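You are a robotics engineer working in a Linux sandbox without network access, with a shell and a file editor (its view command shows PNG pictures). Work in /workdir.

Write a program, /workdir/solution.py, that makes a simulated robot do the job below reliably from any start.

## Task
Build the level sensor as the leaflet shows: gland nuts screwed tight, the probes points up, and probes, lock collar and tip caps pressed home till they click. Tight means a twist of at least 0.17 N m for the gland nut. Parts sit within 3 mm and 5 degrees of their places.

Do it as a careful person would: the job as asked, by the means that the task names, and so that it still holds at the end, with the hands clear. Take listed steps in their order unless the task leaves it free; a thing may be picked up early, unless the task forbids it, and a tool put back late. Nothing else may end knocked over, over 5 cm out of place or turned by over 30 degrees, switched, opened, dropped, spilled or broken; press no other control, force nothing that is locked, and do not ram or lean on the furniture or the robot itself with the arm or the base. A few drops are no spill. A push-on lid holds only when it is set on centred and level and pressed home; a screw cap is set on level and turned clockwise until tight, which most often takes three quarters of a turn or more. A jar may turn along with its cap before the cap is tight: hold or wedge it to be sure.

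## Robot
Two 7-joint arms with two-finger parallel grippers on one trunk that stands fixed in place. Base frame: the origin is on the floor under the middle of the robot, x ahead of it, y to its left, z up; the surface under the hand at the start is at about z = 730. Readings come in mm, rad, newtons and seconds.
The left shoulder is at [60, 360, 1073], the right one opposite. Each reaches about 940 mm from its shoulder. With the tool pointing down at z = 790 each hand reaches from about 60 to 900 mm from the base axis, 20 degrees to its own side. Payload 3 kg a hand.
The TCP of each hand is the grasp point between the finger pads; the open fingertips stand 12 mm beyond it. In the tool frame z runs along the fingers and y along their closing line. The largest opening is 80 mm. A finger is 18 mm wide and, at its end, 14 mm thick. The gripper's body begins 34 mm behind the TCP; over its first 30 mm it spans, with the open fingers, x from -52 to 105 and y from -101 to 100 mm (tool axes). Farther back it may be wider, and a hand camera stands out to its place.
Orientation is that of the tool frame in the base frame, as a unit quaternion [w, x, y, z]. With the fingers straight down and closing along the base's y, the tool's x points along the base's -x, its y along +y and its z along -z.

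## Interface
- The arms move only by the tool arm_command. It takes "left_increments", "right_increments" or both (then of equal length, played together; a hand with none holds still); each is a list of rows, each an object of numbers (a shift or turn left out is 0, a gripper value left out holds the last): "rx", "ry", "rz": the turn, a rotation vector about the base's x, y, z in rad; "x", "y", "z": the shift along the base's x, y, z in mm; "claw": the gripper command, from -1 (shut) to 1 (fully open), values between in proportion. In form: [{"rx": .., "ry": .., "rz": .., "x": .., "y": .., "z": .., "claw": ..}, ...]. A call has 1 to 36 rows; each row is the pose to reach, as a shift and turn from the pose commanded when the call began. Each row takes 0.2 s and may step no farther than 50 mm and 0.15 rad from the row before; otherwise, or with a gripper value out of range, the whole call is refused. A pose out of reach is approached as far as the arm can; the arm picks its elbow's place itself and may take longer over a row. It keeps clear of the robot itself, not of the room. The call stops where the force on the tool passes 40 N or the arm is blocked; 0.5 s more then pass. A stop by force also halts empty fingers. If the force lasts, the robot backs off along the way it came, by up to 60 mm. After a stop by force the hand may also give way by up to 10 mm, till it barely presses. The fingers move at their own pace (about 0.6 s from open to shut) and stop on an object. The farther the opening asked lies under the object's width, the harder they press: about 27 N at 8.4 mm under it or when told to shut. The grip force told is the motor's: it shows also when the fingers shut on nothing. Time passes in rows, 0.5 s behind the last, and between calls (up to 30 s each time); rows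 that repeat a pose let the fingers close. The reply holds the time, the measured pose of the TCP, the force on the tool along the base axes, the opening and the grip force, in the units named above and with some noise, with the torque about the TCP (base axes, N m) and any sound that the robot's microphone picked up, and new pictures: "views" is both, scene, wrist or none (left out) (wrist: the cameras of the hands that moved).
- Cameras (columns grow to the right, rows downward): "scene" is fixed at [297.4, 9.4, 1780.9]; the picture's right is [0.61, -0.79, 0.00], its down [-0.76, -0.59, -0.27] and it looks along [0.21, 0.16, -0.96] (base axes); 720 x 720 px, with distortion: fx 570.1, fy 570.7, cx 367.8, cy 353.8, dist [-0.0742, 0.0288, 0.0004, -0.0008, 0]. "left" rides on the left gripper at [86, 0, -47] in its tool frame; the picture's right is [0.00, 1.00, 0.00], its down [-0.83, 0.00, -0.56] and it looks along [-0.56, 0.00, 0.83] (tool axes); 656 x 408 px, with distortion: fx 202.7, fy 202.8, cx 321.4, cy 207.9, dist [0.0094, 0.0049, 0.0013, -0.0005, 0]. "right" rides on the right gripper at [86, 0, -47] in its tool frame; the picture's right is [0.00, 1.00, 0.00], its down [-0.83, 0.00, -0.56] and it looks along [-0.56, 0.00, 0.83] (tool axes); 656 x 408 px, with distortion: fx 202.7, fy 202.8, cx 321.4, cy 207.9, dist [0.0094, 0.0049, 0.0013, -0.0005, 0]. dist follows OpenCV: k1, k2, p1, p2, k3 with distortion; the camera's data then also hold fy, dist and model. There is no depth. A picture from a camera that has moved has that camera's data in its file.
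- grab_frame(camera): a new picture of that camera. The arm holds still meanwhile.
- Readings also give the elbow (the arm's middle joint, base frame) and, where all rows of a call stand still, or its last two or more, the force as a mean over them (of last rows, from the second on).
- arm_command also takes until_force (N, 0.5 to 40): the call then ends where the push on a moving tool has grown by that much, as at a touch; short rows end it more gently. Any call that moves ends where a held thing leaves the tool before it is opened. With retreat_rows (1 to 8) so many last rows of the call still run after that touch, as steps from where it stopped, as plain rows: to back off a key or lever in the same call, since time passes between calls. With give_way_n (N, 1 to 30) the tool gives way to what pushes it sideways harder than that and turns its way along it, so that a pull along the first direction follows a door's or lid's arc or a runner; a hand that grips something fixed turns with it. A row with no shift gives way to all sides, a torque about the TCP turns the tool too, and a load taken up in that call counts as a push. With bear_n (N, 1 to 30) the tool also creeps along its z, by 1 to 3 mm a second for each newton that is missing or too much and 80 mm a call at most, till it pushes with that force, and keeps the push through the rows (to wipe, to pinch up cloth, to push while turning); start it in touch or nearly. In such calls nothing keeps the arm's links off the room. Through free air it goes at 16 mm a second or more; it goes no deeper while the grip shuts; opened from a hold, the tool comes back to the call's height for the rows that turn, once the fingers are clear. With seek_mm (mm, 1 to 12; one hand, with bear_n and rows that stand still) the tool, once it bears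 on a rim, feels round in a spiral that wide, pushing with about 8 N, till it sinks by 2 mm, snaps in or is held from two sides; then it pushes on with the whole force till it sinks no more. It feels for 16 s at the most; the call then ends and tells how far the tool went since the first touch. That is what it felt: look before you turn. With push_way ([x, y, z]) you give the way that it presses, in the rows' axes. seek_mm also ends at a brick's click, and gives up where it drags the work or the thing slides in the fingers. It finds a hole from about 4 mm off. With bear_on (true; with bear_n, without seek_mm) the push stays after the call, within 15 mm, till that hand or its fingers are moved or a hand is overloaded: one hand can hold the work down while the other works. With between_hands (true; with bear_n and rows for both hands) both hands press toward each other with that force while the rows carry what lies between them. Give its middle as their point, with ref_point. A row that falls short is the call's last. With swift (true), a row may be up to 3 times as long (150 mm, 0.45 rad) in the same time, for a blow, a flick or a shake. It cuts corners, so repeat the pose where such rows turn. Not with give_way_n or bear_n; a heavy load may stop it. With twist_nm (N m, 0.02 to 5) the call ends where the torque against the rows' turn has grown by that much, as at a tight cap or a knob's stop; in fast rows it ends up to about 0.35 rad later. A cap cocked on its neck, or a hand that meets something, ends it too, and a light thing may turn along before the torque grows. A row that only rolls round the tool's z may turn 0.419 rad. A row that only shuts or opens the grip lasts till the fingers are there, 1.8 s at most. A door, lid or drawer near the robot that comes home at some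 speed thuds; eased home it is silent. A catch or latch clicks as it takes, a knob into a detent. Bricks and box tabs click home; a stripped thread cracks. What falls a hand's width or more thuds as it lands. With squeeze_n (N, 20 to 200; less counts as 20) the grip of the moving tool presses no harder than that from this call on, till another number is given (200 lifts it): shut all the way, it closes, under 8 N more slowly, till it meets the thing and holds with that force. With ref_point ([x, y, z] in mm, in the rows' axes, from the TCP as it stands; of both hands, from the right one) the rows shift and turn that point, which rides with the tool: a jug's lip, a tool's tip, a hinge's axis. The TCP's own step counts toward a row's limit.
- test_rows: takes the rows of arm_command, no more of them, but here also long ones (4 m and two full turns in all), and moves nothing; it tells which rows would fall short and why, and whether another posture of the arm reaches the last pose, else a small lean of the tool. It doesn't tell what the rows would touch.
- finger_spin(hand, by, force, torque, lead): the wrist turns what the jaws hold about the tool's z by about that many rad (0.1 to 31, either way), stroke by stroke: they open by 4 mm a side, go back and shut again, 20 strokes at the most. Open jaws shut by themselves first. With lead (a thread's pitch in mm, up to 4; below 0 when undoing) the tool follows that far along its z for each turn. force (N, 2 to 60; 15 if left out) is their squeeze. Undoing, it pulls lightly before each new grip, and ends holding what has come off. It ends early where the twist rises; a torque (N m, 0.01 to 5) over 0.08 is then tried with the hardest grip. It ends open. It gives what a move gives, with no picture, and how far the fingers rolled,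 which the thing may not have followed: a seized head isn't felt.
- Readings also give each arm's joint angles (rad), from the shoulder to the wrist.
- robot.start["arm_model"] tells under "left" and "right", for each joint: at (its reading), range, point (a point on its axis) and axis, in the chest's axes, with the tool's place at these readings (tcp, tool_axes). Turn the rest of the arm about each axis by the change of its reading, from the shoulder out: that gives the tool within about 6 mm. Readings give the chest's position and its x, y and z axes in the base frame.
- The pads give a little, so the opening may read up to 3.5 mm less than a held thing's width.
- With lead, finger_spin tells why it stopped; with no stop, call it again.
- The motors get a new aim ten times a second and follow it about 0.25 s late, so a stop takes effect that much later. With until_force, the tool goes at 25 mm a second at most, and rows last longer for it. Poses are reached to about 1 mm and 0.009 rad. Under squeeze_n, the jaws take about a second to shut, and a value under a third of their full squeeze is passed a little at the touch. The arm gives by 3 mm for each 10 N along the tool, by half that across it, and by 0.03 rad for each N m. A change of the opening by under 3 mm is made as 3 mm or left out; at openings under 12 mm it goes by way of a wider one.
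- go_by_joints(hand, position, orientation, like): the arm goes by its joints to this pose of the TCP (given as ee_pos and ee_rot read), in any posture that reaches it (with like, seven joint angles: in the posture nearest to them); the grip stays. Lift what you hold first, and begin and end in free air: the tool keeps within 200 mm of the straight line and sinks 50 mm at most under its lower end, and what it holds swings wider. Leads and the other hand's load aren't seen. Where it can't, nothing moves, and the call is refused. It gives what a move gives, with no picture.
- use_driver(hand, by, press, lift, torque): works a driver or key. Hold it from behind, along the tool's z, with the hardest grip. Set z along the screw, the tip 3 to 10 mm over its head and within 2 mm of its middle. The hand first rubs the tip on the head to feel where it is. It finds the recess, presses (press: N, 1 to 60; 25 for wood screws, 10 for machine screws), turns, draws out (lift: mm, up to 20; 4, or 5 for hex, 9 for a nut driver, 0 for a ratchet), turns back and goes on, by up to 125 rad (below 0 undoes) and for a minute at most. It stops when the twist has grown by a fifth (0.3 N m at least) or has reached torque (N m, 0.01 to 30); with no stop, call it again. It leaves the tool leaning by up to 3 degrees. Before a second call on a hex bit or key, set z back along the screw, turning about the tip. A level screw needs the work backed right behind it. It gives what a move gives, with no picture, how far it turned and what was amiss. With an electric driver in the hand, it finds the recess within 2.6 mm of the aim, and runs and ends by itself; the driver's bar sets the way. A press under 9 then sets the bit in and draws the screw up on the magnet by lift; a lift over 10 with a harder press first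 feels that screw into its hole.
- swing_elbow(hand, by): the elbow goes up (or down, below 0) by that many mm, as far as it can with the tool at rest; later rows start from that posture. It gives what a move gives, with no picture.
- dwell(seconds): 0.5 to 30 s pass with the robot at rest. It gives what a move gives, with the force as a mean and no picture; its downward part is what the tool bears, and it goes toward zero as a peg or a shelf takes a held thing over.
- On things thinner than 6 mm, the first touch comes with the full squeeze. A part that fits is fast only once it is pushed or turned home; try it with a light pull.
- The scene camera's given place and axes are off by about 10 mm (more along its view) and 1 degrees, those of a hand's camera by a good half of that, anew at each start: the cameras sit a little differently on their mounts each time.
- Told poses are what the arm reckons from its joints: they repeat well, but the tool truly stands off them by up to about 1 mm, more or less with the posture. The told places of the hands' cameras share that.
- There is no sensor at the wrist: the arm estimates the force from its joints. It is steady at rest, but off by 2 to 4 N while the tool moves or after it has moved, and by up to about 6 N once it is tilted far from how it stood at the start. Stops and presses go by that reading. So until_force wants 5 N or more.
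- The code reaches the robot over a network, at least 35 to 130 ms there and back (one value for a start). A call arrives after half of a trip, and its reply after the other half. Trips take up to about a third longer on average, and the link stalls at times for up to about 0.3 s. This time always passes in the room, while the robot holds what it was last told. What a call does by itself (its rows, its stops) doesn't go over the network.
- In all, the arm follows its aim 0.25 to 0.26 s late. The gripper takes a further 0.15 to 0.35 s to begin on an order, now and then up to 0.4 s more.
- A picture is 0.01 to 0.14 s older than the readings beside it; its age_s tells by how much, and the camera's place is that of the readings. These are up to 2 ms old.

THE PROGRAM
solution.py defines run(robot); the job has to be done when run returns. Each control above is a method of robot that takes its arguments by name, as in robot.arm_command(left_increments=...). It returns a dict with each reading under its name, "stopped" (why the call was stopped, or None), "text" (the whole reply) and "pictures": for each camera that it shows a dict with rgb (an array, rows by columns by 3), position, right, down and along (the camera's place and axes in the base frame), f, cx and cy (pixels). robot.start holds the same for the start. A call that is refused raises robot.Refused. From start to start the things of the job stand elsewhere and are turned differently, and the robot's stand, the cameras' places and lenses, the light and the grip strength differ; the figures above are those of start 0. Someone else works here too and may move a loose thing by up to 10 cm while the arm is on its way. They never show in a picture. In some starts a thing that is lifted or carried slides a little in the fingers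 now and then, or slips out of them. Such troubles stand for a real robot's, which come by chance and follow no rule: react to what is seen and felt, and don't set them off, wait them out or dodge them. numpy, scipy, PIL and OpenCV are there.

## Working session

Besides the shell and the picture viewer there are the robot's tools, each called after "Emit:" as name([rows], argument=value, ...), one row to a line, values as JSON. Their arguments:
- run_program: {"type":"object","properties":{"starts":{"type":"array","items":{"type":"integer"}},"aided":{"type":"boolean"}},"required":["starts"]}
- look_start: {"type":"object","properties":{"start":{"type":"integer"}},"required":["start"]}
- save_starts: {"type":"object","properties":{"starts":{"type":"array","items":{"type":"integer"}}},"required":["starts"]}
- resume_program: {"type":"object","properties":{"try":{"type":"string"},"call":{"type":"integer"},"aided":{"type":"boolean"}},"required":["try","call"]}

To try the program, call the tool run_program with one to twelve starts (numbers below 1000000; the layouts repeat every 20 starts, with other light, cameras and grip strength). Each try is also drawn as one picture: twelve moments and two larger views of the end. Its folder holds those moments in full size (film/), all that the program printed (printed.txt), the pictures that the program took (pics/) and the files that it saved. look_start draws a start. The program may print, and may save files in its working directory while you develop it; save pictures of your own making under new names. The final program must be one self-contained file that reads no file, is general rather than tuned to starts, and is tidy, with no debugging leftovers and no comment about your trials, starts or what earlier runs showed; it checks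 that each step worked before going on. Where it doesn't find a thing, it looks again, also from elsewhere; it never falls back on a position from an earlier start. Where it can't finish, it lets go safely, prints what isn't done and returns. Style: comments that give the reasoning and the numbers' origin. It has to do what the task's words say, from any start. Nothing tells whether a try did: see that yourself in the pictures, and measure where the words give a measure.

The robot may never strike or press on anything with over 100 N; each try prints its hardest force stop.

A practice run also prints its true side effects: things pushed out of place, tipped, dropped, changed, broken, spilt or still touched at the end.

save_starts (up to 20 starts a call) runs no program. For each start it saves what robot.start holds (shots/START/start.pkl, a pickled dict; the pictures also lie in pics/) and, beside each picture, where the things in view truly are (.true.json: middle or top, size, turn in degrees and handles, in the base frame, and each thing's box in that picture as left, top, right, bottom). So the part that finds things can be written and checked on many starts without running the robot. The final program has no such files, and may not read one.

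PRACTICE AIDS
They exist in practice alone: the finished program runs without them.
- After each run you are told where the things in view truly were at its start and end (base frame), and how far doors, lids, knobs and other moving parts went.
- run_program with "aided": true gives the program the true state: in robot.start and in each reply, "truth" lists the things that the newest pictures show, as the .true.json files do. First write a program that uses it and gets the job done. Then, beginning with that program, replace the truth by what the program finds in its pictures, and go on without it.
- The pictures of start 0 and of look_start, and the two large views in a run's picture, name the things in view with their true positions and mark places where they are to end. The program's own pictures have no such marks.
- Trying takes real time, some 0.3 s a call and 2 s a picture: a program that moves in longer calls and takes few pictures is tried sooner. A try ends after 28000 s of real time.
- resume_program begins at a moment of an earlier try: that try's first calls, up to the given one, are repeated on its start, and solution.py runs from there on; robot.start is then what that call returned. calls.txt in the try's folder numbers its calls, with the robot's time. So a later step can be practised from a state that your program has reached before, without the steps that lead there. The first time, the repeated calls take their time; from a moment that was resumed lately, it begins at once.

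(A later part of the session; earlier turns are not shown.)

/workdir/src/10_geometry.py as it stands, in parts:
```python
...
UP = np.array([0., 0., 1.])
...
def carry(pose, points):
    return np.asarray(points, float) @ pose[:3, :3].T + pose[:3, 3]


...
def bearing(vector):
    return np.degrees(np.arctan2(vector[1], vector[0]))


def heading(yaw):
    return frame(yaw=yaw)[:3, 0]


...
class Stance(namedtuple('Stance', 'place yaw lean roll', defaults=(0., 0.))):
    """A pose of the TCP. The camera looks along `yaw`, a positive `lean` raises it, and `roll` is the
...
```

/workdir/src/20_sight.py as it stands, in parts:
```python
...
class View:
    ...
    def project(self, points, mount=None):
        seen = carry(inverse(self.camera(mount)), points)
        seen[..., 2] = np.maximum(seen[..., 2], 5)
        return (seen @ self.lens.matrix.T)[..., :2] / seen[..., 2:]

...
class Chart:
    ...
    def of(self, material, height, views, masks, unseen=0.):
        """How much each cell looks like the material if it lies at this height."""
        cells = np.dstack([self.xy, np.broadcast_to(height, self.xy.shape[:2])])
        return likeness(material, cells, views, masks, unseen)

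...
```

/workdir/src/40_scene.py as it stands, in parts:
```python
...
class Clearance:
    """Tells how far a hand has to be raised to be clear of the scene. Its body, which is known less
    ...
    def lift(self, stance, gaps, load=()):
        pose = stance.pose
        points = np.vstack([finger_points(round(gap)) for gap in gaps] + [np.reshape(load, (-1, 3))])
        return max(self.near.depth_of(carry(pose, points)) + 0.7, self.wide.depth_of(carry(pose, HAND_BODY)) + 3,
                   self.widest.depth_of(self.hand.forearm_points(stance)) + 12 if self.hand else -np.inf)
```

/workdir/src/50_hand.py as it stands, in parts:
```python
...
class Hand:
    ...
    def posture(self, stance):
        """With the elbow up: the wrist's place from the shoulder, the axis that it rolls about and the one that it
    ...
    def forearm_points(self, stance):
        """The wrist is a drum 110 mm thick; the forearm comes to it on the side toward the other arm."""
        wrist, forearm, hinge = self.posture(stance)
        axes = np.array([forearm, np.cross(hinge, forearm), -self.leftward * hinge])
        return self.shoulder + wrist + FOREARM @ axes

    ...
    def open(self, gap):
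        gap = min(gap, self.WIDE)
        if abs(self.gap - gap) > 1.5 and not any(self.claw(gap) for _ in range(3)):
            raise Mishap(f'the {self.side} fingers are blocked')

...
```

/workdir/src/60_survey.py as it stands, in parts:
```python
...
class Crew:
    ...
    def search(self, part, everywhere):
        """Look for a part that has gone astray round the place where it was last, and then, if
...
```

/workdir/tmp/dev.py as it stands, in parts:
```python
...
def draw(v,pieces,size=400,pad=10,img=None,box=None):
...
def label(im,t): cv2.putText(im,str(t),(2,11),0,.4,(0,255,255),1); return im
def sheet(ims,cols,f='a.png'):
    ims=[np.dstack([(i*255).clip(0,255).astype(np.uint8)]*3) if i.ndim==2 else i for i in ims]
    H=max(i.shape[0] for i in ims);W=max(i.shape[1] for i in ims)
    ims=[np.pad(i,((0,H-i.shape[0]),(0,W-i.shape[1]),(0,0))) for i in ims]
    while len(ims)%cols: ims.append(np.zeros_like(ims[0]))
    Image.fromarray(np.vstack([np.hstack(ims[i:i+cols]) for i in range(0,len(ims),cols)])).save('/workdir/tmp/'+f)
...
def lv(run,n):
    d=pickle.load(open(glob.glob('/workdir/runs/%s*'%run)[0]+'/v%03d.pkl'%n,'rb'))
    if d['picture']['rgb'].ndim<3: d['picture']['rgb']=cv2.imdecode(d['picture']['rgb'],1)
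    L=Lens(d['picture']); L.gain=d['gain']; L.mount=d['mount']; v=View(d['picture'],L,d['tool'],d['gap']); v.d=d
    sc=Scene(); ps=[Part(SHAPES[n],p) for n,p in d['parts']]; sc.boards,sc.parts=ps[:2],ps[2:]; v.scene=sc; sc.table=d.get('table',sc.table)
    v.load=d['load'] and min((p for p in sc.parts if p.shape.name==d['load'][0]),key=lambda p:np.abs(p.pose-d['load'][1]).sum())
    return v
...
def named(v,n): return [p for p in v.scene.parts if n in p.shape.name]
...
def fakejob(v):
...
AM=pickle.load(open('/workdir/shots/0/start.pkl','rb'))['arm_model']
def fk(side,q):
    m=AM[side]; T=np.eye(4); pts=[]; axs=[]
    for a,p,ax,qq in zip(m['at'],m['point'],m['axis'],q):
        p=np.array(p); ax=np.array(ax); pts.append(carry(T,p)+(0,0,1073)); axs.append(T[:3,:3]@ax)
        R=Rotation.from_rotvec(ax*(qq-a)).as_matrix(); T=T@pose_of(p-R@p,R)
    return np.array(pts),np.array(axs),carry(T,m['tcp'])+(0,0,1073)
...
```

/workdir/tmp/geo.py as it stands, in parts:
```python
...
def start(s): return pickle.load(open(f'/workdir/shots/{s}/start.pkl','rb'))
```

```bash
cd /workdir && grep -A14 "look v116" runs/023_start63/log.txt | cut -c1-200; sed -n '633,650p' runs/023_start63/calls.txt | tr '\n' ';'; cat > tmp/t75.py <<'E'
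exec(open('/workdir/tmp/dev.py').read())
vs=[lv('023_start63',n) for n in (118,119)]
sheet([v.rgb[::-1,::-1].clip(0,255).astype(np.uint8) for v in vs],2)
for v in vs: print([(t['name'],t['centre'],t['tilt']) for t in v.d['truth'] if 'probe' in t['name'] or 'head' in t['name']])
E
python tmp/t75.py
```

```text
1095.0 #630   look v116 left [ 482.6   83.  1019.9] -75 -0 q [-1.7  0.1  2.3  2.3 -0.1  0.9 -0.7]
1098.1 #633   look v117 left [ 454.7   96.1 1019. ] -150 0 q [-1.6  0.3  2.2  2.4 -0.3  0.9 -1.8]
1098.1 #633     fit(track) 0.79 sensor head d [-0.1 -0.1  0. ] 
1098.1 #633   track True [476.7 108.3 730. ] 1.0
1098.1 #633   found_in None clicks 1 0
1098.1 #633   plan left probe 31 23
1098.1 #633   pick probe [547.8 247.8 732. ] t90 
1105.8 #638   look v118 left [541.7 231.1 764.8] -109 -0 q [-2.2 -0.6  2.6  2.3  0.8  0.5 -2.2]
1105.8 #638     fit(pick) 0.56 probe d [-0.9 -0.4  0. ] 
1108.7 #642     arm_command 8 [541.4, 229.8, 742.7] [1.7, 0.4, 0.2] 16.3 stopped in row 7 (left hand): TOUCH  
1112.0 #643   take probe [547.3 247.3 732. ] t90 left gap 2.7 stance [541.7 230.9 742.6] -109 0 -0 grip [-82.2   0.   10.4] up 90
1112.0 #643   offer 
1118.4 #647     swing_elbow 0 [477.3, 98.4, 973.7] [2.9, 0.5, 0.1] 2.7 None  
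1122.2 #649   look v119 left [476.9  97.  895.5] -89 90 q [-1.7 -1.   2.4  1.6 -0.4  1.9 -0.8]
1122.2 #649   regard steady 0.77 z 0.00 free 0.00 dfoot [ 0.  -0.1  0.1] dlean -0.1 err [-0.4 -0.6  2.9] truetilt 180
633 1098.2 s grab_frame;634 1099.0 s test_rows;635 1100.3 s arm_command;636 1102.2 s arm_command;637 1105.8 s arm_command;638 1105.8 s grab_frame;639 1106.8 s arm_command;640 1107.8 s arm_command;641 1108.7 s arm_command;642 1110.9 s arm_command;643 1112.0 s arm_command;644 1112.2 s test_rows;645 1114.7 s arm_command;646 1118.4 s arm_command;647 1120.3 s swing_elbow;648 1122.2 s arm_command;649 1122.3 s grab_frame;650 1123.3 s arm_command;[('sensor head', [489.0, 110.0, 762.0], 0), ('ground probe', [640.0, 550.0, 842.0], 0), ('ground probe', [545.0, 245.0, 732.0], 90), ('ground probe', [528.0, 108.0, 865.0], 2)]
[('sensor head', [505.0, 112.0, 762.0], 0), ('ground probe', [640.0, 550.0, 842.0], 0), ('ground probe', [477.0, 108.0, 910.0], 180), ('ground probe', [542.0, 107.0, 866.0], 1)]
```

View /workdir/tmp/a.png

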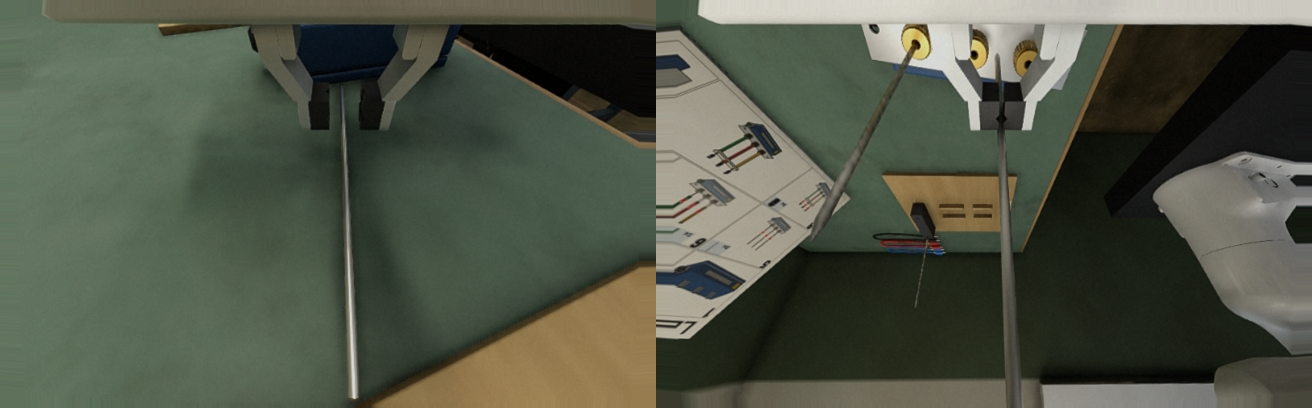

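```bash
cd /workdir && cat > tmp/t76.py <<'E'
exec(open('/workdir/tmp/dev.py').read())
v=lv('023_start63',118); j=fakejob(v); h=j.crew.left
pts,axs,tcp=fk('left',[-2.2,-0.6,2.6,2.3,0.8,0.5,-2.2]); print(pts,axs,tcp,sep='\n')
s=Stance.of(v.tool); w,f,hi=h.posture(s); print('model wrist',w+h.shoulder,f,hi)
fp=h.forearm_points(s); print(fp.min(0),fp.max(0))
probe=np.array([523,109.]); 
for dz in (0,-22):
    q=fp+UP*dz; low=q[q[:,2]<965]; print('model dist',np.linalg.norm(low[:,:2]-probe,axis=1).min())
print(Clearance(j.scene,12,[None],h).lift(s,[16]))
aside = heading(bearing(carry(v.tool, (0, 0, -207)) - h.shoulder) + 90); print((pts[3]-h.shoulder)@aside)
E
python tmp/t76.py
```

```text
[[  60.    360.   1073.  ]
 [  60.    360.   1073.  ]
 [ 165.01  215.71 1333.77]
 [ 233.78  193.49 1293.82]
 [ 453.5   190.63  968.32]
 [ 453.5   190.63  968.32]
 [ 530.67  211.27  855.06]]
[[ 0.    0.   -1.  ]
 [-0.81 -0.59  0.  ]
 [-0.33  0.46 -0.83]
 [ 0.44  0.85  0.29]
 [-0.4  -0.1   0.91]
 [-0.27  0.96 -0.01]
 [ 0.07  0.03  1.  ]]
[523.78 208.57 755.33]
model wrist [457.12 253.38 972.03] [ 0.28 -0.08 -0.96] [ 0.25  0.97 -0.  ]
[332.89 114.07 918.22] [ 524.01  335.59 1159.82]
model dist 46.68621373641568
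model dist 46.68621373641568
56.77666077624656
-116.15310766187503
```

```bash
cd /workdir && cat > tmp/t77.py <<'E'
exec(open('/workdir/tmp/dev.py').read())
import re
print(AM['left']['range'],AM['right']['range'])
R=[]
for d in sorted(glob.glob('runs/02[013]_start*')):
    fl=0;n=0
    for l in open(d+'/log.txt'):
        m=re.search(r'look v(\d+) (\w+) \[(.*?)\] (\S+) (\S+) q \[(.*?)\]',l)
        if not m: continue
        side=m.group(2); p=np.array(m.group(3).split(),float); q=np.array(m.group(6).split(),float)
        pts,axs,tcp=fk(side,q); sh=pts[0]; st=Stance(p,float(m.group(4)),float(m.group(5)))
        a=(pts[3]-sh)@heading(bearing(carry(st.pose,(0,0,-207))-sh)+90)
        R.append((side=='left',abs(q[2])>1.6,a,p[2],q[4])); fl+=abs(q[2])>1.6; n+=1
    print(d[-11:],'%d/%d'%(fl,n),end='; ')
R=np.array(R); print()
for L in (0,1):
  for F in (0,1):
    for lo,hi in ((0,800),(800,900),(900,1200)):
        s=R[(R[:,0]==L)&(R[:,1]==F)&(R[:,3]>lo)&(R[:,3]<=hi)]
        if len(s): print(L,F,lo,len(s),np.percentile(s[:,2],(0,2,10,50,90,98,100)).round())
E
python tmp/t77.py
```

```text
[[-2.86234, 2.86234], [-1.72788, 1.72788], [-2.86234, 2.86234], [0.10472, 3.03687], [-2.86234, 2.86234], [-0.57596, 3.12414], [-3.64774, 2.07694]] [[-2.86234, 2.86234], [-1.72788, 1.72788], [-2.86234, 2.86234], [0.10472, 3.03687], [-2.86234, 2.86234], [-0.57596, 3.12414], [-3.64774, 2.07694]]
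020_start26 1/154; 020_start28 62/247; 020_start30 6/137; 020_start32 51/164; 020_start35 0/174; 020_start36 4/351; 020_start41 0/154; 020_start42 0/143; 020_start43 20/193; 020_start44 8/295; 020_start45 0/141; 020_start47 9/141; 021_start28 0/169; 021_start40 0/112; 021_start44 13/213; 021_start46 36/166; 021_start49 15/147; 021_start51 0/143; 021_start53 93/217; 021_start54 0/143; 021_start56 0/152; 021_start57 0/76; 021_start58 0/145; 021_start59 0/150; 023_start60 0/302; 023_start61 91/256; 023_start62 11/195; 023_start63 47/199; 023_start64 67/200; 023_start65 0/135; 023_start66 40/207; 023_start67 76/192; 023_start68 12/364; 023_start69 18/259; 023_start70 0/154; 023_start77 30/281; 
0 0 0 872 [-180. -143. -107.  -35.   43.  105.  152.]
0 0 800 1220 [-168. -143. -108.  -44.   10.   45.  125.]
0 0 900 1193 [-257. -134.  -97.  -37.   46.  113.  190.]
0 1 0 98 [ 50.  55.  68. 106. 151. 163. 207.]
0 1 800 124 [  4.  23.  48.  94. 137. 158. 171.]
0 1 900 146 [-155. -143.   26.   76.  111.  130.  163.]
1 0 0 299 [-144. -109.  -79.  -14.   90.  130.  150.]
1 0 800 1206 [-150.  -96.  -68.   -5.   64.  128.  276.]
1 0 900 1371 [-172. -121.  -61.   -1.   56.  105.  162.]
1 1 0 43 [-168. -168. -142. -116.  132.  169.  171.]
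1 1 800 93 [-148. -146. -130.  -81.    5.  103.  105.]
1 1 900 206 [-141. -121.  -83.   18.   71.  117.  155.]
```

```bash
cd /workdir && grep -A8 "1200.0 #695   set_down" runs/021_start44/log.txt | cut -c1-220; echo; grep -v "look v\|best 0.[0-3]\|track\|  offer\|  click\|== " runs/023_start70/log.txt | sed -n '/probe slipped/,$p' | cut -c1-200 | head -42; grep SURVEY -A3 runs/023_start70/log.txt | cut -c1-200; echo;  grep -B12 -A3 "passed its limit" runs/023_start70/log.txt | cut -c1-180 | head -24
```

```text
1200.0 #695   set_down 
1206.0 #699     swing_elbow 0 [675.5, 37.0, 866.9] [5.9, -1.6, 2.8] 2.9 None  
1210.6 #702     arm_command 0 [675.9, 37.8, 827.3] [5.3, -1.7, 3.7] 12.7 None thud 
1211.5 #702   release [675.9  37.8 827.3] -120 70
1211.5 #702 == probe on the outer stud go 5 
1219.0 #707   look v129 left [ 463.3  100.7 1019.6] -120 0 q [ 0.1 -0.2  0.5  2.4  0.1  0.9 -1.6]
1222.1 #710   look v130 left [ 492.9  103.9 1019.8] -45 0 q [ 0.  -0.1  0.5  2.3  0.   0.9 -0.3]
1222.1 #710     fit(track) 0.76 sensor head d [ 0.2 -0.3  0. ] 
1222.1 #710   track True [475.5 121.8 730. ] -180.0

 911.3 #491 MISHAP in follow the probe slipped out of the fingers
 911.3 #491   search probe [467.6 325.2 861.7] t0 {'everywhere': False}
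 917.0 #496     swing_elbow 0 [424.8, 376.7, 1110.1] [0.1, 1.4, -2.8] 79.8 None  
 939.2 #515   best 0.73 probe [491.4 285.9 767.7] t68 err [-0.6 -1.1 -0.3] truetilt 69
 939.2 #515   best 0.52 probe [312.2 278.1 757.1] t76 err [-179.8   -8.9  -10.9] truetilt 69
 939.2 #515   best 0.46 probe [412.9 239.8 782. ] t90 err [-79.1 -47.2  14. ] truetilt 69
 956.5 #527   best 0.62 probe [491.4 286.7 768.8] t69 err [-0.6 -0.3  0.8] truetilt 69
 973.1 #543   ends 0.85 probe [491.4 287.2 768.6] t111 err [-0.6  0.2  0.6] truetilt 69 flip
 979.1 #550   found_in None clicks 1 0
 979.1 #550   plan left probe 71 23
 979.1 #550   pick probe [491.4 287.2 768.6] t111 
 987.1 #555     fit(pick) 0.63 probe d [-0.2  0.9  0. ] 
 992.7 #560   take probe [491.  288.1 768.6] t111 left gap 2.8 stance [491.1 294.9 770. ] -90 -30 -0 grip [-103.7    0.    19.2] up 82
1001.4 #565   regard steady 0.74 z 0.00 free 0.00 dfoot [ 0.1 -0.1  0.9] dlean -0.0 err [-0.4 -0.6  0.6] truetilt 179
1009.4 #572     arm_command 17.0 [418.1, 211.2, 872.0] [-1.4, 2.7, -2.8] 3.1 stopped in row 10 (left hand): TOUCH  
1017.3 #575 MISHAP in click the probe in the middle did not click
1020.0 #580   regard steady 0.73 z 0.00 free 0.00 dfoot [ 0.  -0.2  0.1] dlean -0.0 err [ -0.7  -0.6 -10.2] truetilt 180
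1035.9 #590 MISHAP in click the probe in the middle did not click
1038.7 #595   regard steady 0.67 z 0.00 free 0.00 dfoot [ 0.   0.7 -0. ] dlean -0.1 err [  0.3  -0.2 -18.6] truetilt 180
1054.7 #605 MISHAP in click the probe in the middle did not click
1054.7 #605   set_down 
1061.1 #609     swing_elbow 0 [629.6, 265.2, 904.1] [0.1, 0.5, -2.5] 2.8 None  
1065.0 #611     arm_command 6 [629.3, 264.9, 743.5] [1.4, 1.6, -0.5] 2.8 stopped in row 10 (left hand): TOUCH  
1068.7 #612   release [629.4 265.7 743.6] -90 -8
1079.6 #620   found_in None clicks 1 0
1090.6 #630   best 0.69 probe [595.6 649.1 842.5] t0 err [-0.4 -0.9  0.5] truetilt 0
1090.6 #630   plan left probe 242 1
1090.6 #630   pick probe [595.6 649.1 842.5] t0 
1098.5 #635     swing_elbow 0 [596.3, 649.2, 963.5] [-0.7, 0.5, -1.9] 15.7 None  
1100.9 #637     fit(pick) 0.69 probe d [0.1 0.  0. ] 
1106.7 #642   take probe [595.9 649.5 842.5] t0 left gap 3.5 stance [595.7 649.5 923.1] -20 -0 0 grip [  1.2   0.  180.1] up -0
1114.2 #647   regard steady 0.88 z 0.00 free 0.00 dfoot [-0.2  0.3  0. ] dlean 0.0 err [ 0.  -0.1  0.5] truetilt 0
1119.3 #651     arm_command 19.0 [417.0, 217.7, 945.8] [0.1, 0.4, -0.5] 3.5 stopped in row 11 (left hand): TOUCH snap 
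1123.1 #652   release [417.  217.7 945.8] -90 -0
1130.2 #660     swing_elbow 0 [441.2, 211.1, 1019.3] [0.2, 0.4, -2.5] 80.1 None  
1131.6 #661 DONE probe in the middle
1131.6 #661 STATE 7
1142.5 #671   best 0.58 probe [628.8 258.4 730.9] t90 err [ -0.2 -20.6  -1.1] truetilt 90
1156.0 #686   ends 1.09 probe [628.9 278.4 730.9] t90 err [-0.1 -0.6 -1.1] truetilt 90 
1156.0 #686   plan left probe 0 inf
1156.0 #686   plan right probe 0 inf
1156.0 #686   make_room probe [628.9 278.4 730.9] t90 
  49.3 #38 SURVEY [array([-2.2, -1.1, -9. , -0.1, -0.7,  0.4]), array([-0.4, -3.4, -1.2,  0.2, -0.2,  0. ])] [ 305. -340. 1090.  890.] 
     leaflet [767.4 244.2 861.7] t0 
     gland nut [ 397.2 -170.9  748. ] t0 
     gland nut [463.3  81.  743.1] t30 

 461.6 #290     fit(pick) 0.54 gland nut d [-0.2  0.1  0. ] 
 467.4 #295   take gland nut [463.2  79.8 743.7] t30 left gap 23.1 stance [462.8  82.3 751.8] -81 -0 -0 grip [-6.9  0.  15.9] up 29
 467.4 #295   offer 
 471.9 #300   look v055 left [421.8 214.9 823.6] -45 30 q [-0.2  0.3  0.6  2.4 -0.4  1.  -0. ]
 471.9 #300   regard steady 0.68 z 0.67 free 0.67 dfoot [0.2 0.3 0.1] dlean 0.0 err [-0.4 -0.5 -0.7] truetilt 1
 471.9 #300     fit(track) 0.85 sensor head d [0.1 0.  0. ] 
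 471.9 #300   track True [419.9 215.8 730. ] 0.2
 475.8 #305     arm_command 6 [421.2, 214.5, 805.6] [-1.1, 1.8, -0.1] 23.1 stopped in row 9 (left hand): TOUCH  
 478.4 #305   screw 
 480.7 #307   release [421.2 214.5 805.6] -45 30
 483.5 #311     swing_elbow 0 [420.0, 215.7, 830.1] [1.4, 0.4, -0.8] 33.2 None  
 489.3 #317     finger_spin 0 [417.8, 216.2, 801.7] [0.8, 0.3, -1.3] 36.0 None  19.199
 559.2 #321     arm_command 0 [419.9, 215.6, 809.2] [-4.1, 1.2, 1.3] 35.3 stopped in row 2 (left hand): the force on the tool passed its limit at 47 N (the readings are from after 
 560.2 #321 MISHAP in screw the left arm was stopped: stopped in row 2 (left hand): the force on the tool passed its limit at 47 N (the readings are from after the stop); the comma
 560.2 #321 == gland nut in the middle go 1 
 563.6 #326   look v056 left [413.5 192.1 861.2] -105 0 q [-0.5 -0.   0.9  2.8  0.   0.4 -1.4]
 566.7 #329   look v057 left [441.7 203.6 861.4] -30 -0 q [-0.5  0.1  0.8  2.7 -0.1  0.4 -0.1]
```

```bash
cd /workdir && cat > tmp/t78.py <<'E'
exec(open('/workdir/tmp/dev.py').read())
import re
CASES=[]
for d in sorted(glob.glob('runs/02[013]_start*')):
    L=open(d+'/log.txt').read(); run=os.path.basename(d)
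    for m in re.finditer(r'  ends (\S+) probe \[(.*?)\] t(\d+).*',L):
        ns=[int(x) for x in re.findall(r'look v(\d+)',L[:m.start()])[-7:]]
        CASES.append((run,ns,m.group(0)))
def case(i):
    run,ns,txt=CASES[i]; vs=[lv(run,n) for n in ns]; sc=vs[-1].scene
    c=np.array(re.search(r'\[(.*?)\]',txt).group(1).split(),float)
    p=min(named(vs[-1],'probe'),key=lambda p:np.linalg.norm(p.middle-c))
    for v in vs: v.lens=vs[-1].lens if v.d['side']==vs[-1].d['side'] else v.lens
    return vs,sc,p
if __name__=='__main__':
    print([(i,c[0],c[2][5:12]) for i,c in enumerate(CASES)])
    ims=[]
    for i in map(int,sys.argv[1:]):
        vs,sc,p=case(i)
        for v,z in zip(vs[3:],(0,0,199,199)):
            c=v.project(carry(p.pose,UP*z)).astype(int)
            ims.append(label(draw(v,[np.array([[-99,-99],[-98,-99],[-99,-98.]])],300,0,None,(*np.maximum(c-30,0),*(c+30))),'%d z%d'%(i,z)))
    sheet(ims,4)
E
python tmp/t78.py 2 4 15
```

```text
[(0, '020_start36', 's 1.07 '), (1, '020_start36', 's 1.16 '), (2, '021_start44', 's 0.87 '), (3, '021_start44', 's 1.53 '), (4, '023_start63', 's 1.14 '), (5, '023_start63', 's 0.83 '), (6, '023_start63', 's 0.97 '), (7, '023_start63', 's 1.21 '), (8, '023_start63', 's 1.21 '), (9, '023_start63', 's 1.00 '), (10, '023_start64', 's 0.99 '), (11, '023_start64', 's 1.68 '), (12, '023_start64', 's 1.27 '), (13, '023_start64', 's 1.16 '), (14, '023_start66', 's 1.34 '), (15, '023_start70', 's 0.85 '), (16, '023_start70', 's 1.09 ')]
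```

View /workdir/tmp/a.png

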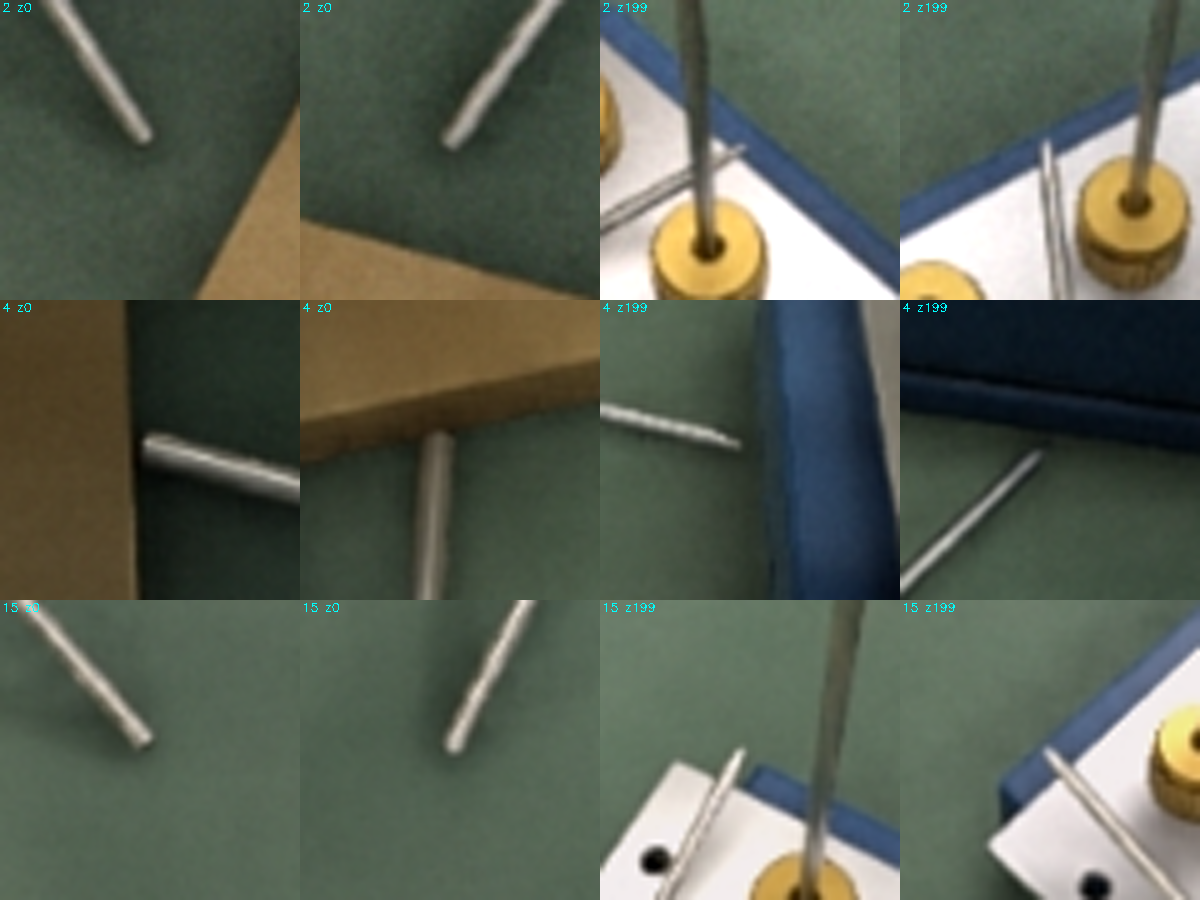

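```bash
cd /workdir; wc -l src/*.py
```

```text
     9 src/00_head.py
   124 src/10_geometry.py
   247 src/20_sight.py
   155 src/30_things.py
   324 src/40_scene.py
   312 src/50_hand.py
   242 src/60_survey.py
    96 src/65_work.py
    91 src/68_holds.py
   519 src/70_job.py
  2119 total
```

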